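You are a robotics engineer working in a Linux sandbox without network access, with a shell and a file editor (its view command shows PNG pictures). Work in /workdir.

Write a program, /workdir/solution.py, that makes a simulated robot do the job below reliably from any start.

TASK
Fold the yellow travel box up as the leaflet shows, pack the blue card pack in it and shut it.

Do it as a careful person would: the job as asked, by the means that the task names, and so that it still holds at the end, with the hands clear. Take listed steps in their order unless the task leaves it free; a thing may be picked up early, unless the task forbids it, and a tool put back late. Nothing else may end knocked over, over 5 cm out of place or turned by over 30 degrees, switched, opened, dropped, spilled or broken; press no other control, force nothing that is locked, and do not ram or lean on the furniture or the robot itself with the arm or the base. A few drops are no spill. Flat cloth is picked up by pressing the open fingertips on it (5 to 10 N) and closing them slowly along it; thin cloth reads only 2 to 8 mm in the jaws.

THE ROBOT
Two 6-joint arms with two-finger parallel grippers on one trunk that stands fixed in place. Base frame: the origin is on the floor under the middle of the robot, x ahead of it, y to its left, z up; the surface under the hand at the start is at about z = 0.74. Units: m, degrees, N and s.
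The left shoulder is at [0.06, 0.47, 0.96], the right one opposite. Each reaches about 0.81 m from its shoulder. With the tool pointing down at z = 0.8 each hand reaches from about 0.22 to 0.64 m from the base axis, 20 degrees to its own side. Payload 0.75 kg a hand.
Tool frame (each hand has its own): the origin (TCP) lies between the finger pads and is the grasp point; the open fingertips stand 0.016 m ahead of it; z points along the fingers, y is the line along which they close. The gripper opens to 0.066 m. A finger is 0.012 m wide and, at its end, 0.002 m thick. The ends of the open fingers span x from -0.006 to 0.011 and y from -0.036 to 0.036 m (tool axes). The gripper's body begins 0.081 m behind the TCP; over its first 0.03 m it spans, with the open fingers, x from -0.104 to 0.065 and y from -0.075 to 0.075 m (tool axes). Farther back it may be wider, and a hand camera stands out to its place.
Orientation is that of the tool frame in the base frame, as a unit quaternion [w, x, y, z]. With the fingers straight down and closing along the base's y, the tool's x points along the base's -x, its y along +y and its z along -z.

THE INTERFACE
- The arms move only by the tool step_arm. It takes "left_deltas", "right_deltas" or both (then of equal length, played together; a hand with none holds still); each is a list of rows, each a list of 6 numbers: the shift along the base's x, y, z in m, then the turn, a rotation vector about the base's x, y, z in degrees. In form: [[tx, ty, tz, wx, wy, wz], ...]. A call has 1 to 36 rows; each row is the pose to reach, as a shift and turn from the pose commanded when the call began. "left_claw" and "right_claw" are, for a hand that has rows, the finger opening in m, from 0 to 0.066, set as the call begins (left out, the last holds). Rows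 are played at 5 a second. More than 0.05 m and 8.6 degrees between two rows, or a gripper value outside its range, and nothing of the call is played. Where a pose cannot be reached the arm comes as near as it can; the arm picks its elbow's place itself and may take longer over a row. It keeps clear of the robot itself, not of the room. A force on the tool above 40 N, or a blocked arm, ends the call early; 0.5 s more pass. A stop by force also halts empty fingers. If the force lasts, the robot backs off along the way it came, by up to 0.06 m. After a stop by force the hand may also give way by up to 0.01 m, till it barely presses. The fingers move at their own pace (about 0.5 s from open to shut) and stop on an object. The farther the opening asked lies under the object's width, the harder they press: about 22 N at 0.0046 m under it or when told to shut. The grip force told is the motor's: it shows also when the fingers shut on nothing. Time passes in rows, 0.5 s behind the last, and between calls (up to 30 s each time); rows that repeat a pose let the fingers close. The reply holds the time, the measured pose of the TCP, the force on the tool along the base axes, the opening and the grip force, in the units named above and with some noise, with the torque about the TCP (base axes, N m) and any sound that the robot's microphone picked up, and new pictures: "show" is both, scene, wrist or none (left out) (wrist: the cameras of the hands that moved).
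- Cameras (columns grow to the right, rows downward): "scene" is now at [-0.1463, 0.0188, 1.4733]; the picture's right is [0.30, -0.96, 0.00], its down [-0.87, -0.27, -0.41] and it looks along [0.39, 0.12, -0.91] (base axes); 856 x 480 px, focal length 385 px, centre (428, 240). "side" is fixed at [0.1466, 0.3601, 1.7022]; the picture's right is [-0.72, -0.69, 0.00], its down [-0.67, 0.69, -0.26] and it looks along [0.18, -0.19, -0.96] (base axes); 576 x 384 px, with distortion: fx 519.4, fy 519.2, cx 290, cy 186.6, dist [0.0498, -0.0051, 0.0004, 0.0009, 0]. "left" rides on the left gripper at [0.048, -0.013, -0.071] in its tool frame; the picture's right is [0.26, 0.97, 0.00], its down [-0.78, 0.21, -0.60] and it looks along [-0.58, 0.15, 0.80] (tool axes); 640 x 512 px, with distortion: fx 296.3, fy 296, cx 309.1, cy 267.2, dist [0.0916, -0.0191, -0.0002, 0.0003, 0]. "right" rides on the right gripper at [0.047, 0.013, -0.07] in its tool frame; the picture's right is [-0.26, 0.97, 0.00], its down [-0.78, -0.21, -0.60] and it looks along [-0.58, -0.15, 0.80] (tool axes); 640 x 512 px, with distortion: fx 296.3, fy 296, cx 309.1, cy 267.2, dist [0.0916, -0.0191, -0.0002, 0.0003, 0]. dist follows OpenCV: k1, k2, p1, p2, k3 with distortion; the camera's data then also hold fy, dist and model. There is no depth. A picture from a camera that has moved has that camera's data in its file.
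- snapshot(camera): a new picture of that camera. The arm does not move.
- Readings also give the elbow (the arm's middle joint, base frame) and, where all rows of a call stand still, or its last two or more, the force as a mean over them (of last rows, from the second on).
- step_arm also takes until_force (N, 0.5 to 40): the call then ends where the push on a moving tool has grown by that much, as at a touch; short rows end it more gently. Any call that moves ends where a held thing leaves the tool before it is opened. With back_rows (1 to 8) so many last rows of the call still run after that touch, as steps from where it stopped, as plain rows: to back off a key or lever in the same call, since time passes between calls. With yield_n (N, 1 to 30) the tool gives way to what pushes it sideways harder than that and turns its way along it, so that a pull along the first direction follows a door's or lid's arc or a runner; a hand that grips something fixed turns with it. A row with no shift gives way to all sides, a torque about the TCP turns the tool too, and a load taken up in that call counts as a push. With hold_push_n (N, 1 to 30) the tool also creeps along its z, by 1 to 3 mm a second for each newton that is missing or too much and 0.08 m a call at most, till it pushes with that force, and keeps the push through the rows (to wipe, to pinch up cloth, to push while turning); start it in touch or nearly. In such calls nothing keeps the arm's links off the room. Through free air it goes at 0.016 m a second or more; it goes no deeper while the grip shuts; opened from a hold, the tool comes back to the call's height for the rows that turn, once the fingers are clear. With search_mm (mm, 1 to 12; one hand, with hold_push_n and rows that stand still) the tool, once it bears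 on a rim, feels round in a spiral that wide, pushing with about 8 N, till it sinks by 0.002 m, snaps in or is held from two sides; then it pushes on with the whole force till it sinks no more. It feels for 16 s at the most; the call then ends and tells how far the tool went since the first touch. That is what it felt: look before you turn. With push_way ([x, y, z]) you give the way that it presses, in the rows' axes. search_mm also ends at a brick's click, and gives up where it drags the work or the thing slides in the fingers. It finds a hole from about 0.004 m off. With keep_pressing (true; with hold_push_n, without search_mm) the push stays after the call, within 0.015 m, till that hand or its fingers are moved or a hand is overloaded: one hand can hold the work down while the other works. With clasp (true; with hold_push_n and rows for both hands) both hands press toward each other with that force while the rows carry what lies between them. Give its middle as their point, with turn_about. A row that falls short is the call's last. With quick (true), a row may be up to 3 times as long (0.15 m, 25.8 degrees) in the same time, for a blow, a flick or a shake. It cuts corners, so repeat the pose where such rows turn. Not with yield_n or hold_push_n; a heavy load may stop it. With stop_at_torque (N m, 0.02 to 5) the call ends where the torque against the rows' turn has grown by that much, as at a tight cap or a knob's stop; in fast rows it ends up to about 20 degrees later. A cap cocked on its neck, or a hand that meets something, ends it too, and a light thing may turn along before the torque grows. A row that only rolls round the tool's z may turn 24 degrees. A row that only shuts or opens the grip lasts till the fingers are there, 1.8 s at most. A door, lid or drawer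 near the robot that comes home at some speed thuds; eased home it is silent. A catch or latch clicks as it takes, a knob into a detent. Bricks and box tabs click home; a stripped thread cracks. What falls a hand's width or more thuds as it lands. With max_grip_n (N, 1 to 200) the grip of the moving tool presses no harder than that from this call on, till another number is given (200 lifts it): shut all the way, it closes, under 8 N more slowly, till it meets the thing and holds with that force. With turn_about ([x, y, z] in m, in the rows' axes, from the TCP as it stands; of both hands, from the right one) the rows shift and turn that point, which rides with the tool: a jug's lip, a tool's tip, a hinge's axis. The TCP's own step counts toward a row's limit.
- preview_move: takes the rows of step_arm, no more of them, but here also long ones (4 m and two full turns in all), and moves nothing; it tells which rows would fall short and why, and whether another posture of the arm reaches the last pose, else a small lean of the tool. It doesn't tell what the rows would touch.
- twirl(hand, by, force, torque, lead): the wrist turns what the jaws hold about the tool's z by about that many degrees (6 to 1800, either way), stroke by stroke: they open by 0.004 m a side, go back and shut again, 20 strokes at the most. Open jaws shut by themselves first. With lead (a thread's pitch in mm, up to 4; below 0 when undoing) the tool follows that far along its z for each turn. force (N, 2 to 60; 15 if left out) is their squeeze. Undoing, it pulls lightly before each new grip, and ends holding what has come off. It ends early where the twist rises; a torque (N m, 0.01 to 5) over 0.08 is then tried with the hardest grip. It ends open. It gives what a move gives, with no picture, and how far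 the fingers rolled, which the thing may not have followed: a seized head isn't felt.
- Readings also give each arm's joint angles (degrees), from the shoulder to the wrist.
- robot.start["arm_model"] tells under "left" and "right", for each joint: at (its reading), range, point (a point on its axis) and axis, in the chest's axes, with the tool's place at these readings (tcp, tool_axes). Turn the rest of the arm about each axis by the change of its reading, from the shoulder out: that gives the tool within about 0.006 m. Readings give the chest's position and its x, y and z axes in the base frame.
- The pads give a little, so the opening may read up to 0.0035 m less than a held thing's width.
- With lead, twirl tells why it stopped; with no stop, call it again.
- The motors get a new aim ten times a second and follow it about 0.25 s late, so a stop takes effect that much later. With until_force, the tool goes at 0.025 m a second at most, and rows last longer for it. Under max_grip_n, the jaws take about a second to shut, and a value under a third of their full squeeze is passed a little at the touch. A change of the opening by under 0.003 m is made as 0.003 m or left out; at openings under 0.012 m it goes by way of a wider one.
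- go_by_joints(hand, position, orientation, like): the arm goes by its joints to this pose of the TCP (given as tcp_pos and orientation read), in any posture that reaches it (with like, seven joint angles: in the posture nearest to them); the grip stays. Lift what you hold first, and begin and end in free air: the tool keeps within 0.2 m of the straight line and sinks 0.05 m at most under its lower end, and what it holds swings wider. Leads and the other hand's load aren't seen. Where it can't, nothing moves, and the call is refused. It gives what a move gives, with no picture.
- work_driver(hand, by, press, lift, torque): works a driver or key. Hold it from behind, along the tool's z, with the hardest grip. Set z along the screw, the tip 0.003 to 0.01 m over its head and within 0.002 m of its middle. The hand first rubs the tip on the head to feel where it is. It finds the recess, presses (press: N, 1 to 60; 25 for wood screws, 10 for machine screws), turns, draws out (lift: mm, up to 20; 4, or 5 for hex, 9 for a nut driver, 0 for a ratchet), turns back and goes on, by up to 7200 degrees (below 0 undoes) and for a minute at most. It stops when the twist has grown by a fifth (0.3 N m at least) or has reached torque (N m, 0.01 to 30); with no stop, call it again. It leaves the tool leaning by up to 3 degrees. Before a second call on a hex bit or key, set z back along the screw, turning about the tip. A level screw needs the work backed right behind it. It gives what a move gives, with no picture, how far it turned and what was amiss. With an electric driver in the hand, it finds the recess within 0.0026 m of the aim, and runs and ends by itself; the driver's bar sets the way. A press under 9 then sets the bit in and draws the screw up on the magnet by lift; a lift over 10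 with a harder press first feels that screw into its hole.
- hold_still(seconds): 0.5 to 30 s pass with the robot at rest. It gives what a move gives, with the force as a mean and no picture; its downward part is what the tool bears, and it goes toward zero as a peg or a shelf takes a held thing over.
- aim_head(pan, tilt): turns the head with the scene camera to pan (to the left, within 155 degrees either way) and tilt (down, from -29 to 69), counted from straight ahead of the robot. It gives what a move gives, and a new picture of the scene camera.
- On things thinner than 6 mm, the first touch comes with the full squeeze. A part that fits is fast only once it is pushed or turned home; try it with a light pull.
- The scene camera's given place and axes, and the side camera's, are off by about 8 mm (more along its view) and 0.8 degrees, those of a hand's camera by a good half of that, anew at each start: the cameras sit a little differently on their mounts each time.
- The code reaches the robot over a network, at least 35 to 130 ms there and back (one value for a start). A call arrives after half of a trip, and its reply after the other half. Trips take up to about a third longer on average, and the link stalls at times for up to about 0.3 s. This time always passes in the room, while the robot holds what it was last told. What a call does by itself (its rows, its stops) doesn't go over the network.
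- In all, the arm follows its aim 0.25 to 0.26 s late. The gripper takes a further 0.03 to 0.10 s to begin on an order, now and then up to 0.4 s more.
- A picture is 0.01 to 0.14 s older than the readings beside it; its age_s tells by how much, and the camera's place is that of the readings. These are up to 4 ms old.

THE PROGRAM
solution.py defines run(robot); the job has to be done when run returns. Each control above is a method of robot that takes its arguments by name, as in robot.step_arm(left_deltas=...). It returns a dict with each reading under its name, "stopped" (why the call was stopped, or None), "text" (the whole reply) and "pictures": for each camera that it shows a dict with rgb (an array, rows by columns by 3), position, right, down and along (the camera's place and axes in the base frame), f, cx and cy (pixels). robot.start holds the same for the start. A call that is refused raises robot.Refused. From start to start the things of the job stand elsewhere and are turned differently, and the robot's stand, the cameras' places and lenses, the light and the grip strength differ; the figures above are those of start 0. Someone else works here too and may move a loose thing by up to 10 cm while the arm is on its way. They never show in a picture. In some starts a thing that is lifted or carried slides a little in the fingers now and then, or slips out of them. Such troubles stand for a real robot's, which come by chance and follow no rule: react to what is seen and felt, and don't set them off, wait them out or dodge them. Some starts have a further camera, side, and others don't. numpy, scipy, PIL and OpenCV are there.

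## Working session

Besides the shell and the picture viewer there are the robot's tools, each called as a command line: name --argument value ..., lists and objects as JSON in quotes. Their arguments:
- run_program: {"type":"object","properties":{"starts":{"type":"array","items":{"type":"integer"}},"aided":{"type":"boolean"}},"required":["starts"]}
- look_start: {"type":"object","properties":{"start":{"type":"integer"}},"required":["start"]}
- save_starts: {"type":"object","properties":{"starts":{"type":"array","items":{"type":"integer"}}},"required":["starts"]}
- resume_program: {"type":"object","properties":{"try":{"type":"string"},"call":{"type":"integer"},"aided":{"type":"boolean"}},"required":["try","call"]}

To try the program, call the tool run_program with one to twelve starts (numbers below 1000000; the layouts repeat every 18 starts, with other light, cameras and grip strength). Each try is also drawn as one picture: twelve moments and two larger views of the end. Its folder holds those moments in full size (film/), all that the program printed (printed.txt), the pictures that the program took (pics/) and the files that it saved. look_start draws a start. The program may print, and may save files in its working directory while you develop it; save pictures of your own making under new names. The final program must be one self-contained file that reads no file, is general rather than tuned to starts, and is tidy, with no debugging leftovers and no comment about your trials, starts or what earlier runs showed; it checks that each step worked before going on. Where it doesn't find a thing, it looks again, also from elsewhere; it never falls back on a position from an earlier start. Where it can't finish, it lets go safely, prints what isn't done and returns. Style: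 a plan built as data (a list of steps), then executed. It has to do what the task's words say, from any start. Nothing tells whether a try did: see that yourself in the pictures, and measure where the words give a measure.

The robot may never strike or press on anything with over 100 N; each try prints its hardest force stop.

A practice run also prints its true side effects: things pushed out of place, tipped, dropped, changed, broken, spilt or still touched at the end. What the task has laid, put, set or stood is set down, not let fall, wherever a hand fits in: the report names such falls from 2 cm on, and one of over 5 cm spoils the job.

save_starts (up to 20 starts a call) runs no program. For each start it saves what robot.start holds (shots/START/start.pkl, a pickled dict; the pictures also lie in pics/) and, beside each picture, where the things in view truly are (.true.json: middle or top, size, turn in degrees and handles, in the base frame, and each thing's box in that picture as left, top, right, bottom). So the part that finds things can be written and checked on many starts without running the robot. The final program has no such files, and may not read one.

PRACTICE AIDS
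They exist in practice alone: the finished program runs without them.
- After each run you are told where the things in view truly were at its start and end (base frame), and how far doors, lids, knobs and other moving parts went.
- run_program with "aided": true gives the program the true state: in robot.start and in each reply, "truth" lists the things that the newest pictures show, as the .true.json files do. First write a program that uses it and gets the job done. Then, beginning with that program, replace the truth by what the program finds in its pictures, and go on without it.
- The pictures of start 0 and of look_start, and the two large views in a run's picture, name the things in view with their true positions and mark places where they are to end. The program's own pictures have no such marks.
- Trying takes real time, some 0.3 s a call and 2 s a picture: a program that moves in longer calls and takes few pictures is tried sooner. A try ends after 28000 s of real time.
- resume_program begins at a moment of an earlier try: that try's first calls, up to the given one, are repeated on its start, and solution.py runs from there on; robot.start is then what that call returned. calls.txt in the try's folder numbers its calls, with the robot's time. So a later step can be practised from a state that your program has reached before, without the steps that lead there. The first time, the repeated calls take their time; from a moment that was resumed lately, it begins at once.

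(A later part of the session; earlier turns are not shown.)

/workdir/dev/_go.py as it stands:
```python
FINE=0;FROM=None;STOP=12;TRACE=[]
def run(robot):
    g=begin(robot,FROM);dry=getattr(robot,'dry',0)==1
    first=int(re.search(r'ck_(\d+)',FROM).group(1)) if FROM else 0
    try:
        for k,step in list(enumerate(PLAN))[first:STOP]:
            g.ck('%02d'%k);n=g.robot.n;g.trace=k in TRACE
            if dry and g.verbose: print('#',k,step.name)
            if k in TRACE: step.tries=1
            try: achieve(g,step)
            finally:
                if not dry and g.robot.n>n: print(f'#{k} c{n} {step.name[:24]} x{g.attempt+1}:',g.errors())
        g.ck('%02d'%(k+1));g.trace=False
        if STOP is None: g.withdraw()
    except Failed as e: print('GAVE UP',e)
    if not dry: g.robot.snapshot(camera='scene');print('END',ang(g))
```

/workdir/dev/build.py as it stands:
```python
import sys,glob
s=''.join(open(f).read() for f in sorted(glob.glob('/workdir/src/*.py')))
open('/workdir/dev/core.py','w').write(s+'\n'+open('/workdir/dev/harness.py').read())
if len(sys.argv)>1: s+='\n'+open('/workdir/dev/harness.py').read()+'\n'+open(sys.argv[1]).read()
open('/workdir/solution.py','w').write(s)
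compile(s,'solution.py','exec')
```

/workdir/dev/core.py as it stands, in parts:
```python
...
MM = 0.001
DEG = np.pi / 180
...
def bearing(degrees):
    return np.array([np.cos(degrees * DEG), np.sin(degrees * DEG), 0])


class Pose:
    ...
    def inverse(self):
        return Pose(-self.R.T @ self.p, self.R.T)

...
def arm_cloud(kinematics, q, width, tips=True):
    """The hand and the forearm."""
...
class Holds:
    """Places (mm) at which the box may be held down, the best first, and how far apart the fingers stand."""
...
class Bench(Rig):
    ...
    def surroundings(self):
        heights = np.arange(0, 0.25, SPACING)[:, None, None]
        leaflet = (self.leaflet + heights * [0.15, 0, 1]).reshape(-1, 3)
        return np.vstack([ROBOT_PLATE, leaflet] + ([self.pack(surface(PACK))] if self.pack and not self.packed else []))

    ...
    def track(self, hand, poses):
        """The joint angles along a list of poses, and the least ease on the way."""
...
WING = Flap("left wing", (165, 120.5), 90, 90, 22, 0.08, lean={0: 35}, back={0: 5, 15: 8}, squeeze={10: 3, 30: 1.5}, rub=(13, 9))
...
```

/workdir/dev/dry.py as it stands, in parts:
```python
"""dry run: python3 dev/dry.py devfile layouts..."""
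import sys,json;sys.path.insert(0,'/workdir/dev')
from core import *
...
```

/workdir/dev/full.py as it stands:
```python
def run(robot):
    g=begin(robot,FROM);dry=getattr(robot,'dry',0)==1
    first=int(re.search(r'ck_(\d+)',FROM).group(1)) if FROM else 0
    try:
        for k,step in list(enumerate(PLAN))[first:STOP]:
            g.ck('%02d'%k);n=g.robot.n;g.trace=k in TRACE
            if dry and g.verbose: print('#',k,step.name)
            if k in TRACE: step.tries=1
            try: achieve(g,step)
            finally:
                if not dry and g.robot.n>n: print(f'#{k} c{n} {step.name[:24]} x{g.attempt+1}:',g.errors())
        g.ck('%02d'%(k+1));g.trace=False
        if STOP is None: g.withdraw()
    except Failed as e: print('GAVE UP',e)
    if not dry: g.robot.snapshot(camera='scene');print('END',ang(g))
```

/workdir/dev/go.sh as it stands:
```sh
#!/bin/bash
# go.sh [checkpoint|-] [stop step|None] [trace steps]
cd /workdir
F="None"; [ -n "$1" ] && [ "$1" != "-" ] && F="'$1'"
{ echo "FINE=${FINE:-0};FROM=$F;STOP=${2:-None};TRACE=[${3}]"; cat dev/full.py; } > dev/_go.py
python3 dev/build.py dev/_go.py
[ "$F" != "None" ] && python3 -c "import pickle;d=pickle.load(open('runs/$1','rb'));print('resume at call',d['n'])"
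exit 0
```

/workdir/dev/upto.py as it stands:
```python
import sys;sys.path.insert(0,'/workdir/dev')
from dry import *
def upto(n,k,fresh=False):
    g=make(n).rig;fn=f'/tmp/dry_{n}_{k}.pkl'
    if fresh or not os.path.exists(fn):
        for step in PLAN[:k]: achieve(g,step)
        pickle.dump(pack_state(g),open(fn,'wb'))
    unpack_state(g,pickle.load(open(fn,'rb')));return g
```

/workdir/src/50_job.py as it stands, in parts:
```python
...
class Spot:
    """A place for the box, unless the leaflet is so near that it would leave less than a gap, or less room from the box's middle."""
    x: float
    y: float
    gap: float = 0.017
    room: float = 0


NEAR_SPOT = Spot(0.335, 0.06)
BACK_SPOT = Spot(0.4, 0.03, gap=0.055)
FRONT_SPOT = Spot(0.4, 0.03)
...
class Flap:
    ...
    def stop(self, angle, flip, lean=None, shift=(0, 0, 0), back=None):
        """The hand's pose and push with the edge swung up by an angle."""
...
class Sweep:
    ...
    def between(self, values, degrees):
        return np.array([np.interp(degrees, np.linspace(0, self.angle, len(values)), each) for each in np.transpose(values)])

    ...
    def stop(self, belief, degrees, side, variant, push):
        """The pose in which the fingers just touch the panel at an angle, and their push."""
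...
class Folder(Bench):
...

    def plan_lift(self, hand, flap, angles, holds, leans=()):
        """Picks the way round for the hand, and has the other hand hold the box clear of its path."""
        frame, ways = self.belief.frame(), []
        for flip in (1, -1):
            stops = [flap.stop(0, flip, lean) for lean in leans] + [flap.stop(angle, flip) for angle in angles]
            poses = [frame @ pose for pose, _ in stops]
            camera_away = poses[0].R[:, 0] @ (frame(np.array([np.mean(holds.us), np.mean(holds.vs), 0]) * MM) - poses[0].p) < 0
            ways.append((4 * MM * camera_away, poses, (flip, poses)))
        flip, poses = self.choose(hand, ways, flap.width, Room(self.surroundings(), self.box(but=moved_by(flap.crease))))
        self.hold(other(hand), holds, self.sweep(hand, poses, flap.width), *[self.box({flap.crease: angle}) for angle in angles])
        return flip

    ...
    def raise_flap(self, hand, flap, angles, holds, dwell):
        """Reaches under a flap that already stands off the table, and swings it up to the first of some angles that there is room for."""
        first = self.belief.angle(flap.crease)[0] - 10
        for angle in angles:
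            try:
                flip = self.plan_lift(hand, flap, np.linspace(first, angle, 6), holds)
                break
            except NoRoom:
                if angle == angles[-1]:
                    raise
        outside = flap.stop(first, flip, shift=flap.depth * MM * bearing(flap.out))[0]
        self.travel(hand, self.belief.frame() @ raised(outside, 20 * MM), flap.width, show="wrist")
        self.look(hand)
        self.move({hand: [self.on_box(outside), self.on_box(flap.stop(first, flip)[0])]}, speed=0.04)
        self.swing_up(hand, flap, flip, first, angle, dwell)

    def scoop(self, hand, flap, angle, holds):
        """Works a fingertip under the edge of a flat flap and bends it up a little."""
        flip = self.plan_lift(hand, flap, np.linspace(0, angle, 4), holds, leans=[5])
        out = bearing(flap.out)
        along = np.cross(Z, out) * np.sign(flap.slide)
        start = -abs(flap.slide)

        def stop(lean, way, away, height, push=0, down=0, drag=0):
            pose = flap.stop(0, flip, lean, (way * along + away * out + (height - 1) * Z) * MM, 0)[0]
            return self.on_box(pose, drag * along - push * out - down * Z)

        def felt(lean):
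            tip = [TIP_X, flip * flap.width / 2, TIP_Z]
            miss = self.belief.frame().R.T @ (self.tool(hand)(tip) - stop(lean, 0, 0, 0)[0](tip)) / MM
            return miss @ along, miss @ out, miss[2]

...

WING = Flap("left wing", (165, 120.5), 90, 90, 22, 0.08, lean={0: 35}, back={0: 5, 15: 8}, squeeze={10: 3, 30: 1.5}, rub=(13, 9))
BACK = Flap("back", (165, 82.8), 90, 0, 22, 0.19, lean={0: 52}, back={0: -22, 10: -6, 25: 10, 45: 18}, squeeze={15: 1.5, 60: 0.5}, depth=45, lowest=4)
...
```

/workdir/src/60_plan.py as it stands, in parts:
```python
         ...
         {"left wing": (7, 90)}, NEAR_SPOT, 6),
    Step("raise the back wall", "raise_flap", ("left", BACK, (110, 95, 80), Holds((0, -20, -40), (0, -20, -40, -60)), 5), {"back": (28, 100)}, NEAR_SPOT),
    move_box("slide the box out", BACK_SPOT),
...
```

```bash
cd /workdir; sed -i 's/gap=0.055)/gap=0.072)/' src/50_job.py; dev/go.sh - 12; (V=1 timeout 560 python3 -u dev/dry.py dev/_go.py 0 7 > /tmp/d0.txt 2>&1 &); V=1 timeout 560 python3 -u dev/dry.py dev/_go.py 5 2  > /tmp/d2.txt 2>&1; sleep 12; for f in /tmp/d0.txt /tmp/d2.txt; do awk '/^== /{p=0;print} /^# 5/{p=1} p' $f | grep -v "WARN.*plate.* 1[01]" | cut -c1-150; done
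```

```text
== layout 0
# 5 raise the back wall
  chose left clear 18 cost 4.0 ease 30 [-1]
  chose left clear 17 cost 0.0 ease 26 [1]
  chose right clear 6 cost 10.6 ease 23 tip [-40. -20.   1.] lean 15 to -55 cube 1 
# 6 slide the box out
  chose left clear 23 cost 0.8 ease 22 tip [  0. 150.   1.] lean 0 to -180 cube -150
  chose right clear 25 cost 0.5 ease 34 tip [   0. -150.    1.] lean 0 to -180 cube 180
# 7 raise the back wall clear of the leaflet
  chose left clear 23 cost 2.4 ease 29 (0, 0, 12)
  chose right clear 11 cost 6.1 ease 23 tip [ -12. -120.    1.] lean 45 to -90 cube -90 
# 8 slide the box farther out
  chose left clear 25 cost 3.5 ease 18 tip [  0. 150.   1.] lean 34 to 90 cube -154
  chose right clear 25 cost 2.9 ease 14 tip [   0. -150.    1.] lean 34 to -90 cube -154
# 9 raise the front wall
  chose left clear 25 cost 4.0 ease 29 [-1]
  chose right clear 10 cost 16.4 ease 22 tip [  5. -45.   1.] lean 45 to -90 cube 158 
# 10 crease the front wall
  chose left clear 25 cost 4.0 ease 29 [-1]
  chose right clear 12 cost 15.5 ease 23 tip [ 20. -60.   1.] lean 34 to -90 cube 154 
# 11 crease the back wall
  chose left clear 25 cost 2.9 ease 21 tip [  0. 150.   1.] lean 34 to 90 cube 154
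  chose right clear 25 cost 2.9 ease 19 tip [   0. -150.    1.] lean 34 to -90 cube -154
  chose left clear 6 cost 6.6 ease 29 (0, 6, 24)
  chose right clear 12 cost 7.3 ease 24 tip [ -24. -120.    1.] lean 45 to -90 cube -90 
   calls 118 robot time 327 cpu 51
== layout 7
# 5 raise the back wall
  chose left clear 18 cost 4.0 ease 22 [-1]
== layout 5
== layout 2
# 5 raise the back wall
  chose left clear 18 cost 4.0 ease 21 [-1]
  chose right clear 8 cost 4.1 ease 17 tip [0. 0. 1.] lean 45 to -160 cube -84 
   WARN call 41 plate right 8
# 6 slide the box out
  chose left clear 23 cost 2.9 ease 5 tip [  0. 150.   1.] lean 34 to 160 cube 148
  chose right clear 25 cost 1.6 ease 23 tip [   0. -150.    1.] lean 15 to -90 cube -90
# 7 raise the back wall clear of the leaflet
# 8 slide the box farther out
# 9 raise the front wall
  chose left clear 25 cost 4.0 ease 29 [-1]
  chose right clear 12 cost 14.0 ease 17 tip [  5. -30.   1.] lean 45 to -90 cube -0 
# 10 crease the front wall
  chose left clear 25 cost 4.0 ease 29 [-1]
  chose right clear 12 cost 12.3 ease 21 tip [ 20. -45.   1.] lean 24 to -90 cube -0 
# 11 crease the back wall
  chose left clear 25 cost 0.0 ease 17 (0, 0, 0)
  chose right clear 12 cost 7.3 ease 25 tip [ -24. -120.    1.] lean 45 to -90 cube -90 
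   calls 95 robot time 279 cpu 47
```

```bash
cd /workdir; sleep 20; cat /tmp/d2.txt | head -20 | cut -c1-170;  tail -22 /tmp/d0.txt | cut -c1-170
```

```text
== layout 5
# 0 find the blank, the pack and the leaflet
  chose left clear 25 cost 0.0 ease 40 tip [282. 222. 891.] lean 10 to 100 cube 160
  chose right clear 25 cost 1.0 ease 34 tip [282.  72. 891.] lean 20 to -100 cube -162
# 1 slide the pack out of the way
# 2 square the blank up
  chose left clear 25 cost 1.6 ease 21 tip [  0. 150.   1.] lean 15 to 55 cube 179
  chose right clear 25 cost 4.2 ease 14 tip [140. -95.   1.] lean 0 to -180 cube -150
# 3 match the hands to their cameras
# 4 tip a wing up as a handle
  chose left clear 25 cost 0.0 ease 27 [1]
  chose right clear 10 cost 2.9 ease 15 tip [170.   0.   1.] lean 34 to -110 cube -122 
Trying to tip a wing up as a handle: the right hand is in the way.
   FAILED  ['run', 'achieve', 'recover']
   calls 29 robot time 70 cpu 4
== layout 2
# 0 find the blank, the pack and the leaflet
  chose left clear 25 cost 0.0 ease 47 tip [409. 289. 891.] lean 10 to 100 cube 160
  chose right clear 25 cost 2.0 ease 21 tip [409.  89. 891.] lean 30 to -100 cube -163
# 1 slide the pack out of the way
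  chose right clear 25 cost 6.1 ease 16 tip [140. -95.   1.] lean 24 to -110 cube -121
# 3 match the hands to their cameras
# 4 tip a wing up as a handle
  chose left clear 13 cost 0.0 ease 20 [1]
  chose right clear 12 cost 3.8 ease 9 tip [170.   0.   1.] lean 45 to -110 cube -124 
# 5 raise the back wall
  chose left clear 18 cost 4.0 ease 22 [-1]
  chose right clear 8 cost 16.4 ease 9 tip [  0. -60.   1.] lean 45 to -135 cube 146 
# 6 slide the box out
  chose left clear 25 cost 2.9 ease 7 tip [  0. 150.   1.] lean 34 to 160 cube 148
  chose right clear 25 cost 1.3 ease 16 tip [   0. -150.    1.] lean 15 to -135 cube -119
# 7 raise the back wall clear of the leaflet
  chose left clear 25 cost 4.4 ease 16 (20, 0, 12)
  chose right clear 12 cost 7.3 ease 24 tip [ -24. -120.    1.] lean 45 to -90 cube -90 
# 8 slide the box farther out
  chose left clear 25 cost 1.3 ease 15 tip [  0. 150.   1.] lean 15 to 160 cube 119
  chose right clear 25 cost 1.3 ease 18 tip [   0. -150.    1.] lean 15 to -135 cube -119
# 9 raise the front wall
  chose left clear 25 cost 4.0 ease 29 [-1]
  chose right clear 10 cost 16.4 ease 22 tip [  5. -45.   1.] lean 45 to -90 cube 158 
# 10 crease the front wall
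  chose left clear 25 cost 4.0 ease 29 [-1]
```

```bash
cd /workdir; cat > /tmp/e.py <<'E'
import sys;sys.path.insert(0,'/workdir/dev');from sub import *
f='src/50_job.py'
between(f,"    def plan_lift(","            camera_away =",'''    def plan_lift(self, hand, flap, angles, holds, *entry):
        """Picks the way round for the hand, and has the other hand hold the box clear of its path. `entry` says how the hand comes in."""
        frame, ways = self.belief.frame(), []
        for flip in (1, -1):
            poses = [frame @ flap.stop(angle, flip, *more)[0] for angle, *more in [*entry, *zip(angles)]]
''')
sub(f,"""        first = self.belief.angle(flap.crease)[0] - 10
        for angle in angles:
            try:
                flip = self.plan_lift(hand, flap, np.linspace(first, angle, 6), holds)
""","""        first, shift = self.belief.angle(flap.crease)[0] - 10, flap.depth * MM * bearing(flap.out)
        for angle in angles:
            try:
                flip = self.plan_lift(hand, flap, np.linspace(first, angle, 6), holds, (first, None, shift))
""")
sub(f,"outside = flap.stop(first, flip, shift=flap.depth * MM * bearing(flap.out))[0]","outside = flap.stop(first, flip, shift=shift)[0]")
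sub(f,"""        flip = self.plan_lift(hand, flap, np.linspace(0, angle, 4), holds, leans=[5])
        out = bearing(flap.out)
        along = np.cross(Z, out) * np.sign(flap.slide)
        start = -abs(flap.slide)
""","""        out = bearing(flap.out)
        along, start = np.cross(Z, out) * np.sign(flap.slide), -abs(flap.slide)
        flip = self.plan_lift(hand, flap, np.linspace(0, angle, 4), holds, (0, 4, (start * along + 10 * out + 24 * Z) * MM, 0),
                              (0, 4, start * MM * along, 0))
""")
f='src/60_plan.py'
sub(f,'("left", BACK, (110, 95, 80), Holds((0, -20, -40), (0, -20, -40, -60)), 5)','("left", BACK, (97, 85, 72), Holds((0, -20, -40), (0, -20, -40, -60)), 20)')
E
python3 /tmp/e.py; grep -n "def plan_lift" -A12 src/50_job.py | cut -c1-170;  dev/go.sh - 12; (V=1 timeout 560 python3 -u dev/dry.py dev/_go.py 0 7 > /tmp/d0.txt 2>&1 &); V=1 timeout 560 python3 -u dev/dry.py dev/_go.py 5 2  > /tmp/d2.txt 2>&1; sleep 12; for f in /tmp/d0.txt /tmp/d2.txt; do awk '/^== /{p=0;print} /^# 4/{p=1} /^# [68] /{p=0} /^# [79] /{p=1} p' $f | grep -v "WARN.*plate.* 1[01]" | cut -c1-150; done
```

```text
224:    def plan_lift(self, hand, flap, angles, holds, *entry):
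225-        """Picks the way round for the hand, and has the other hand hold the box clear of its path. `entry` says how the hand comes in."""
226-        frame, ways = self.belief.frame(), []
227-        for flip in (1, -1):
228-            poses = [frame @ flap.stop(angle, flip, *more)[0] for angle, *more in [*entry, *zip(angles)]]
229-            camera_away = poses[0].R[:, 0] @ (frame(np.array([np.mean(holds.us), np.mean(holds.vs), 0]) * MM) - poses[0].p) < 0
230-            ways.append((4 * MM * camera_away, poses, (flip, poses)))
231-        flip, poses = self.choose(hand, ways, flap.width, Room(self.surroundings(), self.box(but=moved_by(flap.crease))))
232-        self.hold(other(hand), holds, self.sweep(hand, poses, flap.width), *[self.box({flap.crease: angle}) for angle in angles])
233-        return flip
234-
235-    def swing_up(self, hand, flap, flip, first, last, dwell):
236-        """Swings a flap up from one angle to another, holds it there a while and lets it spring back."""
== layout 0
# 4 tip a wing up as a handle
Trying to tip a wing up as a handle: the left hand has no room to work.
   FAILED  ['run', 'achieve', 'recover']
   calls 25 robot time 64 cpu 3
== layout 7
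# 4 tip a wing up as a handle
Trying to tip a wing up as a handle: the left hand has no room to work.
   FAILED  ['run', 'achieve', 'recover']
   calls 25 robot time 64 cpu 3
== layout 5
# 4 tip a wing up as a handle
  chose left clear 25 cost 0.0 ease 26 [1]
  chose right clear 12 cost 2.9 ease 15 tip [170.   0.   1.] lean 34 to -110 cube -155 
# 5 raise the back wall
  chose left clear 17 cost 0.0 ease 21 [1]
  chose left clear 17 cost 0.0 ease 29 [1]
  chose right clear 9 cost 7.3 ease 22 tip [-40.   0.   1.] lean 24 to -55 cube 2 
   WARN call 42 plate right 12
   WARN call 43 plate right 9
# 7 raise the back wall clear of the leaflet
  chose left clear 25 cost 0.0 ease 26 (0, 0, 0)
  chose right clear 12 cost 7.3 ease 22 tip [ -24. -120.    1.] lean 45 to -90 cube -90 
# 9 raise the front wall
  chose left clear 25 cost 4.0 ease 29 [-1]
  chose right clear 9 cost 12.1 ease 20 tip [-15. -15.   1.] lean 45 to -90 cube -90 
# 10 crease the front wall
  chose left clear 21 cost 4.0 ease 29 [-1]
  chose right clear 12 cost 15.5 ease 23 tip [ 20. -60.   1.] lean 34 to -90 cube 154 
# 11 crease the back wall
  chose left clear 25 cost 2.9 ease 20 tip [  0. 150.   1.] lean 34 to 90 cube 154
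  chose right clear 25 cost 2.9 ease 18 tip [   0. -150.    1.] lean 34 to -90 cube -154
  chose left clear 25 cost 0.0 ease 24 (0, 0, 0)
  chose right clear 12 cost 7.3 ease 23 tip [ -24. -120.    1.] lean 45 to -90 cube -90 
   calls 117 robot time 340 cpu 48
== layout 2
# 4 tip a wing up as a handle
  chose left clear 25 cost 0.0 ease 14 [1]
  chose right clear 12 cost 3.8 ease 8 tip [170.   0.   1.] lean 45 to -110 cube -124 
# 5 raise the back wall
  chose left clear 17 cost 0.0 ease 22 [1]
  chose right clear 12 cost 4.1 ease 18 tip [0. 0. 1.] lean 45 to -160 cube 173 
# 7 raise the back wall clear of the leaflet
# 9 raise the front wall
  chose left clear 25 cost 4.0 ease 29 [-1]
  chose right clear 9 cost 10.1 ease 20 tip [  5. -15.   1.] lean 34 to -90 cube 90 
# 10 crease the front wall
  chose left clear 21 cost 4.0 ease 29 [-1]
  chose right clear 11 cost 12.3 ease 21 tip [ 20. -45.   1.] lean 24 to -90 cube -0 
# 11 crease the back wall
  chose left clear 25 cost 0.0 ease 18 (0, 0, 0)
  chose right clear 12 cost 7.3 ease 25 tip [ -24. -120.    1.] lean 45 to -90 cube -90 
   calls 95 robot time 281 cpu 50
```

```bash
cd /workdir; cat > /tmp/a.py <<'E'
import sys;sys.path.insert(0,'/workdir/dev')
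from upto import *
for n in (0,7,5):
  g=upto(n,4,True);hand='left';frame=g.belief.frame();L=g.leaflet;print(n,frame.p,L[:,0].min(),L[:,1].min(),L[:,1].max(),L[L[:,0].argmin()])
  S=cKDTree(g.surroundings())
  for flip in (1,-1):
    out=[]
    for p in [WING.stop(0,flip,4,np.array([22,10,24])*MM,0)[0],WING.stop(0,flip,4,np.array([22,0,0])*MM,0)[0],WING.stop(0,flip)[0],WING.stop(30,flip)[0]]:
        route,ease=g.track(hand,[frame@p]);c=arm_cloud(g.arms[hand].kinematics,route[0],.066,False);d=S.query(c)[0]
        out.append('e%d %d %s'%(ease/DEG,d.min()*1e3,(frame.inverse()(c[d.argmin()])*1e3).round()))
    print(flip,*out)
E
timeout 560 python3 /tmp/a.py
```

```text
0 [0.27 0.06 0.74] 0.5440000000000006 0.032000000000000695 0.5280000000000011 [0.54 0.13 0.74]
1 e27 1 [295. 129. 126.] e23 1 [295.  84. 151.] e27 19 [273. 136. 110.] e28 20 [273. 144. 114.]
-1 e28 38 [249.  77. 108.] e24 34 [249. 104.  84.] e13 59 [227. 115.  98.] e9 61 [227. 108. 112.]
7 [0.32 0.06 0.74] 0.5920000000000006 0.044000000000000705 0.6080000000000012 [0.59 0.37 0.74]
1 e19 2 [290. 125. 127.] e15 1 [295.  72. 124.] e26 12 [273. 168.  88.] e27 14 [273. 161. 101.]
-1 e20 37 [249. 129. 104.] e17 34 [249. 119.  80.] e6 54 [227. 157.  69.] e3 56 [227. 150.  82.]
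5 [0.26 0.06 0.74] 0.5320000000000006 -0.02799999999999936 0.4920000000000011 [0.53 0.02 0.74]
1 e29 32 [295.  81. 130.] e25 26 [295.  71. 106.] e26 64 [273. 129. 115.] e27 64 [273. 122. 129.]
-1 e30 70 [249.  77. 108.] e26 64 [249.  67.  84.] e15 100 [227. 115.  98.] e11 100 [227. 108. 112.]
```

```bash
cd /workdir; python3 - <<'E'
import json
for n in (0,5,7):
    d=json.load(open(f'/workdir/shots/{n}/pics/000_scene.true.json'));d=d if isinstance(d,list) else d['things']
    for t in d:
        if 'yellow' not in t['name'] and 'pack' not in t['name']: print(n,t)
E
grep -n "def find_leaflet" -A22 src/35_things.py
```

```text
54:def find_leaflet(belief, view):
55-    """Points along the foot of the white leaflet that stands beyond the blank."""
56-    pixels, grid, seen = table_map(view, belief.camera(view)[0], TABLE_Z, 4 * MM)
57-    blue, bright, yellow = (sample(image, pixels) for image in (view.blue, view.bright, view.yellow))
58-    table = seen & (yellow < 0.3) & (np.linalg.norm(grid - belief.frame()([0.1, 0, 0]), axis=-1) < 0.2)
59-    tone, light = np.median(blue[table]), np.median(bright[table])
60-    white = seen & (np.abs(blue - tone - 0.25) < 0.14) & (bright > 0.85 * light)
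61-    white &= grid[..., 0] > belief.frame().p[0] + 0.15
62-    count, labels = cv2.connectedComponents(cv2.morphologyEx(np.uint8(white), cv2.MORPH_OPEN, np.ones((2, 2))))
63-    white &= (np.bincount(labels.ravel()) > 150)[labels] & (labels > 0)
64-    columns = np.flatnonzero(white.any(0))
65-    return grid[white.argmax(0)[columns], columns]
```

View /workdir/start0/pics/000_scene.png

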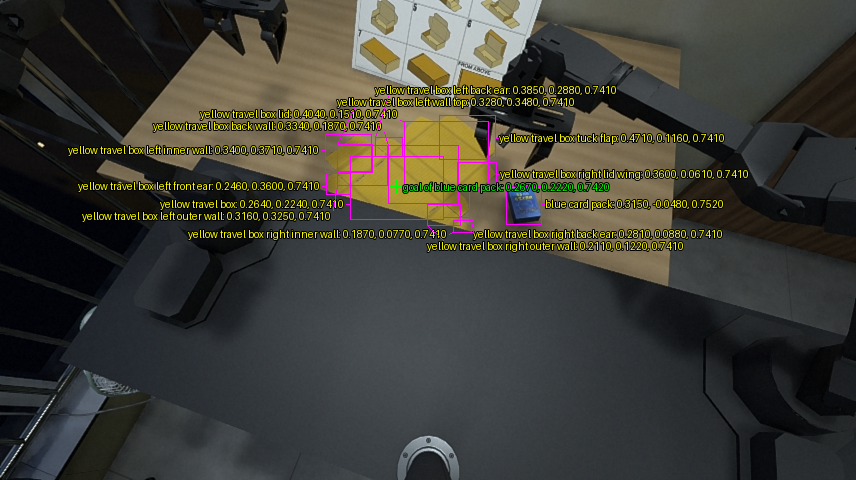

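```bash
cd /workdir; sed -i 's/gap: float = 0.017/gap: float = 0.027/; s/Flap("left wing", (165, 120.5)/Flap("left wing", (160, 120.5)/' src/50_job.py; dev/go.sh - 7; (V=1 timeout 560 python3 -u dev/dry.py dev/_go.py 0 7 17 > /tmp/d0.txt 2>&1 &); V=1 timeout 560 python3 -u dev/dry.py dev/_go.py 5 3 4 9 > /tmp/d2.txt 2>&1; sleep 5; for f in /tmp/d0.txt /tmp/d2.txt; do awk '/^== /{p=0;print} /^# 4/{p=1} /^# [68] /{p=0} /^# [79] /{p=1} /FAILED|Trying/{print} p' $f | grep -v "WARN.*plate.* 1[01]" | cut -c1-150; done
```

```text
== layout 0
# 4 tip a wing up as a handle
  chose left clear 9 cost 0.0 ease 26 [1]
  chose right clear 12 cost 3.8 ease 15 tip [170.   0.   1.] lean 34 to -110 cube 125 
# 5 raise the back wall
  chose left clear 17 cost 0.0 ease 21 [1]
  chose left clear 17 cost 0.0 ease 29 [1]
  chose right clear 9 cost 7.3 ease 22 tip [-40.   0.   1.] lean 24 to -55 cube 2 
   WARN call 42 plate right 9
   WARN call 43 plate right 9
== layout 7
# 4 tip a wing up as a handle
  chose left clear 8 cost 0.0 ease 18 [1]
  chose right clear 12 cost 3.8 ease 11 tip [170.   0.   1.] lean 45 to -110 cube -124 
# 5 raise the back wall
  chose left clear 17 cost 0.0 ease 25 [1]
  chose right clear 10 cost 6.2 ease 21 tip [-40.   0.   1.] lean 15 to -90 cube -29 
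== layout 17
# 4 tip a wing up as a handle
  chose left clear 12 cost 0.0 ease 15 [1]
  chose right clear 12 cost 3.8 ease 8 tip [170.   0.   1.] lean 45 to -110 cube -124 
# 5 raise the back wall
  chose left clear 18 cost 4.0 ease 21 [-1]
  chose right clear 12 cost 4.1 ease 18 tip [0. 0. 1.] lean 45 to -160 cube 173 
== layout 5
# 4 tip a wing up as a handle
  chose left clear 25 cost 0.0 ease 25 [1]
  chose right clear 12 cost 3.8 ease 14 tip [170.   0.   1.] lean 34 to -110 cube 125 
# 5 raise the back wall
  chose left clear 17 cost 0.0 ease 19 [1]
  chose left clear 17 cost 0.0 ease 29 [1]
  chose right clear 7 cost 7.3 ease 23 tip [-40.   0.   1.] lean 24 to -55 cube 2 
   WARN call 42 plate right 9
   WARN call 43 plate right 7
== layout 3
# 4 tip a wing up as a handle
  chose left clear 22 cost 0.0 ease 15 [1]
  chose right clear 12 cost 3.8 ease 8 tip [170.   0.   1.] lean 45 to -110 cube -124 
# 5 raise the back wall
  chose left clear 17 cost 0.0 ease 22 [1]
  chose right clear 12 cost 4.1 ease 18 tip [0. 0. 1.] lean 45 to -160 cube 173 
== layout 4
# 4 tip a wing up as a handle
  chose left clear 25 cost 0.0 ease 15 [1]
  chose right clear 12 cost 3.8 ease 8 tip [170.   0.   1.] lean 45 to -110 cube -124 
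# 5 raise the back wall
  chose left clear 17 cost 0.0 ease 22 [1]
  chose right clear 12 cost 4.1 ease 18 tip [0. 0. 1.] lean 45 to -160 cube 173 
== layout 9
# 4 tip a wing up as a handle
  chose left clear 25 cost 0.0 ease 15 [1]
  chose right clear 12 cost 3.8 ease 8 tip [170.   0.   1.] lean 45 to -110 cube -124 
# 5 raise the back wall
  chose left clear 17 cost 0.0 ease 22 [1]
  chose right clear 12 cost 4.1 ease 18 tip [0. 0. 1.] lean 45 to -160 cube 173 
```

```bash
cd /workdir; dev/go.sh - None
```

```text
(no output)
```

run_program --starts '[0,2,13]' --aided true

```text
start 0: the program ran to its end; ended at 1098 s after 357 calls; force stops 0; side effects: travel box is still touched; picture: runs/068_start0/film.png
truly, at the start (base frame, m): yellow travel box middle [0.264, 0.224, 0.741], turned -117.0 degrees; blue card pack middle [0.315, -0.048, 0.752], turned -65.0 degrees; yellow travel box inside top [0.267, 0.222, 0.742], turned -117.0 degrees; yellow travel box right back ear middle [0.281, 0.088, 0.741], turned to 0.0 degrees (shut 90.0, open 0.0); yellow travel box right lid wing middle [0.36, 0.061, 0.741], turned to 0.0 degrees (shut 90.0, open 0.0); yellow travel box right inner wall middle [0.187, 0.077, 0.741], turned to 0.0 degrees (shut 90.0, open 0.0); yellow travel box right wall top middle [0.199, 0.099, 0.741], turned to 0.0 degrees (shut 90.0, open 0.0); yellow travel box right outer wall middle [0.211, 0.122, 0.741], turned to 0.0 degrees (shut 90.0, open 0.0); yellow travel box back wall middle [0.334, 0.187, 0.741], turned to -0.0 degrees (shut 90.0, open 0.0); yellow travel box lid middle [0.404, 0.151, 0.741], turned to -0.0 degrees (shut 90.0, open 0.0); yellow travel box left inner wall middle [0.34,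 0.371, 0.741], turned to 0.0 degrees (shut 90.0, open 0.0); yellow travel box left wall top middle [0.328, 0.348, 0.741], turned to 0.0 degrees (shut 90.0, open 0.0); yellow travel box tuck flap middle [0.471, 0.116, 0.741], turned to -0.0 degrees (shut 90.0, open 0.0); yellow travel box left front ear middle [0.246, 0.36, 0.741], turned to -0.0 degrees (shut 90.0, open 0.0); yellow travel box left outer wall middle [0.316, 0.325, 0.741], turned to -0.0 degrees (shut 90.0, open 0.0); yellow travel box left back ear middle [0.385, 0.288, 0.741], turned to 0.0 degrees (shut 90.0, open 0.0)
truly, at the end (base frame, m): yellow travel box middle [0.349, 0.031, 0.741], turned -106.0 degrees; blue card pack middle [0.425, -0.294, 0.752], turned -65.0 degrees; yellow travel box inside top [0.353, 0.03, 0.742], turned -106.0 degrees; yellow travel box front wall middle [0.289, 0.048, 0.763], turned to 73.1 degrees (shut 90.0, open 0.0); yellow travel box left front ear middle [0.336, 0.129, 0.769], turned to 84.4 degrees (shut 90.0, open 0.0); yellow travel box right inner wall middle [0.316, -0.088, 0.777], turned to 24.0 degrees (shut 90.0, open 0.0); yellow travel box left back ear middle [0.407, 0.106, 0.767], turned to 91.2 degrees (shut 90.0, open 0.0); yellow travel box right lid wing middle [0.401, -0.087, 0.842], turned to 0.1 degrees (shut 90.0, open 0.0); yellow travel box back wall middle [0.407, 0.015, 0.764], turned to 80.1 degrees (shut 90.0, open 0.0); yellow travel box left outer wall middle [0.38, 0.141, 0.741], turned to 0.4 degrees (shut 90.0, open 0.0); yellow travel box right wall top middle [0.313, -0.1, 0.755], turned to 83.3 degrees (shut 90.0, open 0.0); yellow travel box right back ear middle [0.361, -0.061, 0.767], turned to 96.2 degrees (shut 90.0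, open 0.0); yellow travel box right front ear middle [0.288, -0.041, 0.769], turned to 95.8 degrees (shut 90.0, open 0.0); yellow travel box right outer wall middle [0.319, -0.078, 0.747], turned to 14.0 degrees (shut 90.0, open 0.0); yellow travel box left wall top middle [0.387, 0.166, 0.741], turned to 0.7 degrees (shut 90.0, open 0.0); yellow travel box lid middle [0.427, 0.01, 0.84], turned to -7.7 degrees (shut 90.0, open 0.0)
truly, parts that move: yellow travel box right back ear turns from 90 (shut) to 0 (open) degrees: 0 at the start, -28.8 to 166.2 on the way, 96.2 at the end; yellow travel box right lid wing turns from 90 (shut) to 0 (open) degrees: 0 at the start, 0 to 0.2 on the way, 0.1 at the end; yellow travel box right inner wall turns from 90 (shut) to 0 (open) degrees: 0 at the start, -38.8 to 83 on the way, 24 at the end; yellow travel box right wall top turns from 90 (shut) to 0 (open) degrees: 0 at the start, -0.2 to 147.2 on the way, 83.3 at the end; yellow travel box right outer wall turns from 90 (shut) to 0 (open) degrees: 0 at the start, -0.2 to 90.6 on the way, 14 at the end; yellow travel box back wall turns from 90 (shut) to 0 (open) degrees: -0 at the start, -0.1 to 152.8 on the way, 80.1 at the end; yellow travel box lid turns from 90 (shut) to 0 (open) degrees: -0 at the start, -21.2 to 18.1 on the way, -7.7 at the end; yellow travel box left inner wall turns from 90 (shut) to 0 (open) degrees: 0 at the start, 0 to 0.6 on the way, 0.5 at the end
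true -99 (calls 2 scene lead 25)
   c168 back: exp 92 got 90 true 93 (calls 0 left lead 31)
#11 c139 crease the back wall x2: box 359 30 -2 front=72(78!) back=93 lid=7 lbe=-14(-10!) lw=13(18!) rbe=-14
   c183 left front ear: exp 89 got 93 true 92 (calls 3 left lead 18)
#12 c168 fold the left front ear  x1: box 359 29 -2 front=78 back=92 lid=7 lfe=92 lbe=-14 lw=13 rbe=-14
   c193 left back ear: exp 89 got 99 true 92 (calls 3 left lead 18) WRONG
#13 c183 fold the left back ear i x1: box 359 28 -2 front=78 back=86 lid=7 lfe=92 lbe=92(99!) lw=13 rbe=-14
   c205 right front ear: exp 89 got 92 true 91 (calls 0 right lead 14)
#14 c193 fold the right front ear x1: box 359 28 -2 front=78 back=86 lid=6 lfe=92 lbe=92(99!) rbe=-14
   c214 right back ear: exp 89 got 93 true 92 (calls 3 right lead 24)
#15 c205 fold the right back ear  x1: box 359 29 -2 front=78 back=85 lid=6 lfe=92 lbe=92(99!) lw=13 rbe=92
   c226 front: exp 88 got 86 true 84 (calls 0 left lead 10)
   c233 front: exp 91 got 85 true 84 (calls 1 scene lead 10)
   c245 front: exp 94 got 85 true 84 (calls 1 scene lead 18)
#16 c214 set the front wall uprig x3: box 366 24 -7 front=84 back=85 lid=6 lfe=92 lbe=92(99!) lw=13 rbe=92
   c260 lid: exp -13 got -12 true -9 (calls 1 scene lead 94)
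#17 c245 lean the lid back x1: box 364 23 -6 front=84 lid=-9 lfe=92 lbe=92(98!) lw=13 rbe=92
   c265 fit left 60 0.54 
   c281 right outer: exp 36 got 35 true 33 (calls 0 right lead 72)
#18 c260 raise the right outer wa x1: box 365 25 -6 front=84 lid=-8 lfe=92 lbe=92(98!) rbe=92 ro=33
   c307 fit right 57 0.21 LOST
   c307 fit right 79 0.27 LOST
   c308 right outer: exp 90 got 62 true 51 (calls 1 scene lead 11) WRONG
   c313 fit right 101 0.45 
   c335 right outer: exp 90 got 5 true 14 (calls 3 right lead 23) WRONG
   c341 fit right 77 0.44 
Trying to fold the right inner wall over the ears: the right hand cannot reach [ 0.27 -0.18  0.75].
   c348 fit right 0 0.00 
   c351 right outer: exp 5 got 15 true 14 (calls 4 right lead 46)
   c351 right top: exp 89 got 97 true 83 (calls 0 right lead 10) WRONG
Trying to fold the right inner wall over the ears: the right hand cannot reach [ 0.24 -0.2   0.8 ].
#19 c281 fold the right inner wal x4: box 349 32 -16 front=73 back=80 lid=-8 lfe=84(93!) lbe=91(98!) rfe=96(90!) rbe=96(91!) ro=14 rt=83(97!) ri=24(89!)
GAVE UP the robot could not fold the right inner wall over the ears
END box [0.349, 0.031, 0.741] -16 t0 back=80 front=73 lbe=91 lfe=84 lt=1 lid=-8 rbe=96 rfe=96 ri=24 ro=14 rt=83

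start 2: the program ran to its end; ended at 1044 s after 383 calls; force stops 3, the hardest at 52 N; side effects: travel box is still touched; picture: runs/068_start2/film.png
truly, at the start (base frame, m): yellow travel box middle [0.379, 0.239, 0.741], turned -58.0 degrees; blue card pack middle [0.422, -0.052, 0.752], turned -74.0 degrees; yellow travel box inside top [0.382, 0.241, 0.742], turned -58.0 degrees; yellow travel box left lid wing middle [0.462, 0.409, 0.741], turned to 0.0 degrees (shut 90.0, open 0.0); yellow travel box left back ear middle [0.385, 0.376, 0.741], turned to 0.0 degrees (shut 90.0, open 0.0); yellow travel box lid middle [0.513, 0.323, 0.741], turned to -0.0 degrees (shut 90.0, open 0.0); yellow travel box back wall middle [0.446, 0.281, 0.741], turned to -0.0 degrees (shut 90.0, open 0.0); yellow travel box right front ear middle [0.372, 0.102, 0.741], turned to -0.0 degrees (shut 90.0, open 0.0); yellow travel box left outer wall middle [0.318, 0.336, 0.741], turned to -0.0 degrees (shut 90.0, open 0.0); yellow travel box left wall top middle [0.304, 0.358, 0.741], turned to 0.0 degrees (shut 90.0, open 0.0); yellow travel box tuck flap middle [0.577, 0.362, 0.741], turned to -0.0 degrees (shut 90.0, open 0.0); yellow travel box left inner wall middle [0.291, 0.38, 0.741], turned to 0.0 degrees (shut 90.0, open 0.0); yellow travel box front wall middle [0.312, 0.197, 0.741], turned to 0.0 degrees (shut 90.0, open 0.0); yellow travel box right wall top middle [0.453, 0.12, 0.741], turned to 0.0 degrees (shut 90.0, open 0.0); yellow travel box right inner wall middle [0.466, 0.099, 0.741], turned to 0.0 degrees (shut 90.0, open 0.0); yellow travel box right outer wall middle [0.439, 0.142, 0.741], turned to 0.0 degrees (shut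 90.0, open 0.0)
truly, at the end (base frame, m): yellow travel box middle [0.402, 0.023, 0.741], turned -92.0 degrees; blue card pack middle [0.432, -0.287, 0.752], turned -75.0 degrees; yellow travel box inside top [0.406, 0.023, 0.742], turned -92.0 degrees; yellow travel box front wall middle [0.337, 0.025, 0.762], turned to 67.0 degrees (shut 90.0, open 0.0); yellow travel box left front ear middle [0.362, 0.117, 0.77], turned to 78.0 degrees (shut 90.0, open 0.0); yellow travel box back wall middle [0.464, 0.021, 0.764], turned to 76.8 degrees (shut 90.0, open 0.0); yellow travel box left back ear middle [0.442, 0.111, 0.768], turned to 88.2 degrees (shut 90.0, open 0.0); yellow travel box left outer wall middle [0.405, 0.137, 0.741], turned to 0.2 degrees (shut 90.0, open 0.0); yellow travel box right wall top middle [0.399, -0.112, 0.752], turned to 123.5 degrees (shut 90.0, open 0.0); yellow travel box left wall top middle [0.406, 0.163, 0.741], turned to 1.0 degrees (shut 90.0, open 0.0); yellow travel box right front ear middle [0.358, -0.061, 0.771], turned to 97.9 degrees (shut 90.0, open 0.0); yellow travel box right back ear middle [0.438, -0.063, 0.768], turned to 99.1 degrees (shut 90.0, open 0.0); yellow travel box lid middle [0.488, 0.02, 0.838], turned to -6.8 degrees (shut 90.0, open 0.0); yellow travel box right outer wall middle [0.399, -0.091, 0.746], turned to 11.7 degrees (shut 90.0, open 0.0); yellow travel box right inner wall middle [0.399, -0.088, 0.75], turned to 53.7 degrees (shut 90.0, open 0.0); yellow travel box left inner wall middle [0.407, 0.188, 0.742], turned to 1.1 degrees (shut 90.0, open 0.0)
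truly, parts that move: yellow travel box left lid wing turns from 90 (shut) to 0 (open) degrees: 0 at the start, 0 to 40.2 on the way, 14.1 at the end; yellow travel box left back ear turns from 90 (shut) to 0 (open) degrees: 0 at the start, -20.6 to 149.2 on the way, 88.2 at the end; yellow travel box lid turns from 90 (shut) to 0 (open) degrees: -0 at the start, -21.6 to 24.2 on the way, -6.8 at the end; yellow travel box back wall turns from 90 (shut) to 0 (open) degrees: -0 at the start, -0.1 to 96.5 on the way, 76.8 at the end; yellow travel box right front ear turns from 90 (shut) to 0 (open) degrees: -0 at the start, -13.7 to 155.9 on the way, 97.9 at the end; yellow travel box left outer wall turns from 90 (shut) to 0 (open) degrees: -0 at the start, -0.6 to 5.4 on the way, 0.2 at the end; yellow travel box left wall top turns from 90 (shut) to 0 (open) degrees: 0 at the start, -0.6 to 2.4 on the way, 1 at the end; yellow travel box tuck flap turns from 90 (shut) to 0 (open) degrees: -0 at the start, -0 to 0.1 on the way, 0.1 at the end
to lean the lid back: the box is not where it was.
   c253 fit left 0 0.00 
   c254 lid: exp 7 got 8 true -99 (calls 2 scene lead 122)
   c255 fit left 0 0.00 
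   c256 back: exp 83 got 82 true -99 (calls 2 scene lead 96)
   c270 lid: exp -13 got -12 true -8 (calls 0 left lead 8)
#17 c239 lean the lid back x2: box 402 31 -2 front=79 back=87 lid=-8 lfe=96 lw=14 rfe=92
   c291 right outer: exp 36 got 36 true 33 (calls 0 right lead 92)
#18 c270 raise the right outer wa x1: box 403 33 -1 front=79 back=87 lid=-8 lfe=96 rfe=92 ro=33
   c316 fit right 50 0.27 LOST
   c316 fit right 62 0.28 LOST
   c317 fit scene 65 0.46 
   c319 fit right 81 0.36 LOST
   c319 fit right 114 0.49 
   c320 fit right 95 0.35 LOST
   c320 fit right 95 0.36 LOST
   c320 right outer: exp 90 got 48 true 51 (calls 4 right lead 63)
   c325 fit right 95 0.46 
   c344 fit right 47 0.26 LOST
   c344 fit right 40 0.21 LOST
   c348 fit right 128 0.45 
   c348 right outer: exp 90 got 9 true 11 (calls 4 right lead 67)
   c353 fit right 102 0.49 
   c354 STOPPED stopped in row 3 (right hand): the force on the tool passed its limit at 50 N (the readings are from after the
Trying to fold the right inner wall over the ears: a move was cut short: stopped in row 3 (right hand): the force on the tool passed its limit at 50 N (the readings are from after the stop); the commanded pose is now the measured one.
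   c366 fit right 0 0.00 
   c369 fit right 148 0.53 
   c369 fit right 154 0.49 
   c369 right outer: exp 7 got 15 true 12 (calls 4 right lead 19)
   c369 fit right 155 0.52 
   c371 fit right 161 0.46 
   c371 fit right 160 0.47 
   c372 right top: exp 89 got 128 true 124 (calls 3 right lead 1)
   c375 pack scene False [ 435. -291.] [0.432, -0.287, 0.752]
   c377 fit left 34 0.55 
   c381 fit right 93 0.44 
   c382 STOPPED stopped in row 4 (right hand): the force on the tool passed its limit at 52 N (the readings are from after the
Trying to fold the right inner wall over the ears: a move was cut short: stopped in row 4 (right hand): the force on the tool passed its limit at 52 N (the readings are from after the stop); the commanded pose is now the measured one.
#19 c291 fold the right inner wal x4: box 402 23 -2 front=67(72!) back=77(81!) lid=-7(-12!) lfe=78(97!) rfe=98(89!) rbe=99(90!) ro=12 rt=124(128!) ri=54(90!)
GAVE UP the robot could not fold the right inner wall over the ears
END box [0.402, 0.023, 0.741] -2 t0 back=77 front=67 lbe=88 lfe=78 li=1 lt=1 lid=-7 rbe=99 rfe=98 ri=54 ro=12 rt=124

start 13: the program ran to its end; ended at 1226 s after 429 calls; force stops 0; side effects: travel box is still touched; picture: runs/068_start13/film.png
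truly, at the start (base frame, m): yellow travel box middle [0.368, 0.112, 0.741], turned -109.0 degrees; blue card pack middle [0.396, -0.156, 0.752], turned -81.0 degrees; yellow travel box inside top [0.371, 0.111, 0.742], turned -109.0 degrees; yellow travel box left outer wall middle [0.405, 0.22, 0.741], turned to -0.0 degrees (shut 90.0, open 0.0); yellow travel box left front ear middle [0.331, 0.244, 0.741], turned to -0.0 degrees (shut 90.0, open 0.0); yellow travel box left wall top middle [0.414, 0.245, 0.741], turned to 0.0 degrees (shut 90.0, open 0.0); yellow travel box left inner wall middle [0.422, 0.269, 0.741], turned to 0.0 degrees (shut 90.0, open 0.0); yellow travel box front wall middle [0.293, 0.138, 0.741], turned to 0.0 degrees (shut 90.0, open 0.0); yellow travel box left back ear middle [0.478, 0.193, 0.741], turned to 0.0 degrees (shut 90.0, open 0.0); yellow travel box back wall middle [0.443, 0.086, 0.741], turned to -0.0 degrees (shut 90.0, open 0.0); yellow travel box left lid wing middle [0.552, 0.154, 0.741], turned to 0.0 degrees (shut 90.0, open 0.0); yellow travel box right front ear middle [0.257, 0.032, 0.741], turned to -0.0 degrees (shut 90.0, open 0.0); yellow travel box right outer wall middle [0.33, 0.004, 0.741], turned to 0.0 degrees (shut 90.0, open 0.0); yellow travel box right inner wall middle [0.313, -0.044, 0.741], turned to 0.0 degrees (shut 90.0, open 0.0); yellow travel box lid middle [0.517, 0.06, 0.741], turned to -0.0 degrees (shut 90.0, open 0.0); yellow travel box right wall top middle [0.321, -0.02, 0.741], turned to 0.0 degrees (shut 90.0, open 0.0)
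truly, at the end (base frame, m): yellow travel box middle [0.355, 0.035, 0.741], turned -85.0 degrees; blue card pack middle [0.353, 0.031, 0.754], turned -84.0 degrees; yellow travel box inside top [0.359, 0.035, 0.742], turned -85.0 degrees; yellow travel box left front ear middle [0.315, 0.12, 0.763], turned to 89.5 degrees (shut 90.0, open 0.0); yellow travel box left inner wall middle [0.347, 0.12, 0.765], turned to 91.0 degrees (shut 90.0, open 0.0); yellow travel box left outer wall middle [0.346, 0.125, 0.765], turned to 89.4 degrees (shut 90.0, open 0.0); yellow travel box front wall middle [0.299, 0.03, 0.764], turned to 89.8 degrees (shut 90.0, open 0.0); yellow travel box left wall top middle [0.347, 0.123, 0.788], turned to 88.1 degrees (shut 90.0, open 0.0); yellow travel box left back ear middle [0.379, 0.126, 0.763], turned to 89.5 degrees (shut 90.0, open 0.0); yellow travel box right lid wing middle [0.426, -0.046, 0.847], turned to 75.7 degrees (shut 90.0, open 0.0); yellow travel box back wall middle [0.411, 0.04, 0.765], turned to 89.1 degrees (shut 90.0, open 0.0); yellow travel box right wall top middle [0.363, -0.054, 0.788], turned to 87.5 degrees (shut 90.0, open 0.0); yellow travel box left lid wing middle [0.41, 0.124, 0.848], turned to 84.9 degrees (shut 90.0, open 0.0); yellow travel box right inner wall middle [0.363, -0.051, 0.765], turned to 91.6 degrees (shut 90.0, open 0.0); yellow travel box right front ear middle [0.331, -0.056, 0.763], turned to 89.5 degrees (shut 90.0, open 0.0); yellow travel box right outer wall middle [0.363, -0.056, 0.765], turned to 89.4 degrees (shut 90.0, open 0.0)
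truly, parts that move: yellow travel box left outer wall turns from 90 (shut) to 0 (open) degrees: -0 at the start, -0.4 to 90.5 on the way, 89.4 at the end; yellow travel box left front ear turns from 90 (shut) to 0 (open) degrees: -0 at the start, -18.5 to 152.1 on the way, 89.5 at the end; yellow travel box left wall top turns from 90 (shut) to 0 (open) degrees: 0 at the start, -0.5 to 101.3 on the way, 88.1 at the end; yellow travel box left inner wall turns from 90 (shut) to 0 (open) degrees: 0 at the start, 0 to 106.9 on the way, 91 at the end; yellow travel box front wall turns from 90 (shut) to 0 (open) degrees: 0 at the start, 0 to 145.4 on the way, 89.8 at the end; yellow travel box left back ear turns from 90 (shut) to 0 (open) degrees: 0 at the start, -24 to 151.6 on the way, 89.5 at the end; yellow travel box back wall turns from 90 (shut) to 0 (open) degrees: -0 at the start, -0 to 97.1 on the way, 89.1 at the end; yellow travel box left lid wing turns from 90 (shut) to 0 (open) degrees: 0 at the start, 0 to 148.1 on the way, 84.9 at the end
fe=92
   c198 lid: exp -13 got -13 true -8 (calls 0 left lead 10)
#17 c183 lean the lid back x1: box 403 37 -3 front=87 lid=-8(-13!) lw=13(17!) rfe=92
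   c219 right outer: exp 36 got 35 true 33 (calls 0 right lead 79)
#18 c198 raise the right outer wa x1: box 403 40 -2 front=87 back=87 lid=-8(-12!) ro=33
   c240 heard click, click
   c243 right outer: exp 90 got 90 true 89 (calls 0 right lead 30)
#19 c219 fold the right inner wal x1: box 404 41 -2 front=87 back=87 lid=-8(-13!) lw=13(18!) ri=92
   c246 fit left 20 0.43 
   c258 lid: exp -25 got -25 true -22 (calls 1 scene lead 67)
#22 c243 lean the lid back x1: box 401 40 -3 front=87 lid=-22 ri=92
   c278 left outer: exp 36 got 35 true 32 (calls 0 left lead 107)
#23 c258 raise the left outer wal x1: box 401 35 -5 front=87 lo=32 lw=14 ri=92
   c298 heard click, click
   c301 left outer: exp 90 got 89 true 90 (calls 0 left lead 31)
#24 c278 fold the left inner wall x1: box 403 33 -5 lid=-22(-26!) li=92 ri=92
   c309 fit right 19 0.29 LOST
   c312 pack right False [402.  29.] [0.4, 0.032, 0.754]
#26 c301 put the pack in the box x1: box 403 33 -5 lid=-22(-26!) li=92 lw=14 ri=92
#27 c312 draw the box nearer x1: box 359 35 1 lid=-22(-26!) li=92 lw=14 ri=92
   c333 tuck: exp 48 got 44 true -99 (calls 0 right lead 20)
#28 c320 crease the tuck flap x1: box 359 35 1 lid=-20 ri=92
   c346 right wing: exp 45 got 46 true 45 (calls 0 right lead 22)
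#29 c333 bend the right wing in x1: box 357 34 0 lid=-22 lw=14 ri=92 rw=45
   c350 fit right 6 0.43 
   c361 left wing: exp 45 got 46 true 44 (calls 0 left lead 36)
#30 c346 bend the left wing in x1: box 356 36 0 lid=-22 lw=44 ri=92 rw=45
   c363 fit right 17 0.55 
   c378 left wing: exp 86 got 86 true 85 (calls 3 left lead 14)
#31 c361 crease the left wing x1: box 353 35 1 lid=-23 lw=85 ri=92
   c394 fit right 85 0.52 
   c394 fit right 81 0.50 
   c395 right wing: exp 86 got 74 true 75 (calls 1 scene lead 17)
   c405 fit right 75 0.48 
   c405 fit right 73 0.46 
   c406 right wing: exp 86 got 75 true 75 (calls 1 scene lead 19)
   c416 fit right 79 0.51 
   c417 right wing: exp 86 got 76 true 76 (calls 1 scene lead 16)
   c427 fit right 85 0.54 
   c427 fit right 87 0.54 
   c428 right wing: exp 86 got 75 true 76 (calls 1 scene lead 18)
#32 c378 crease the right wing x4: box 355 35 5 lw=85 rt=88 ri=92 rw=76
GAVE UP the robot could not crease the right wing
END box [0.355, 0.035, 0.741] 5 t0 back=89 front=90 lbe=90 lfe=90 li=91 lo=89 lt=88 lw=85 rfe=90 ri=92 ro=89 rt=88 rw=76
```

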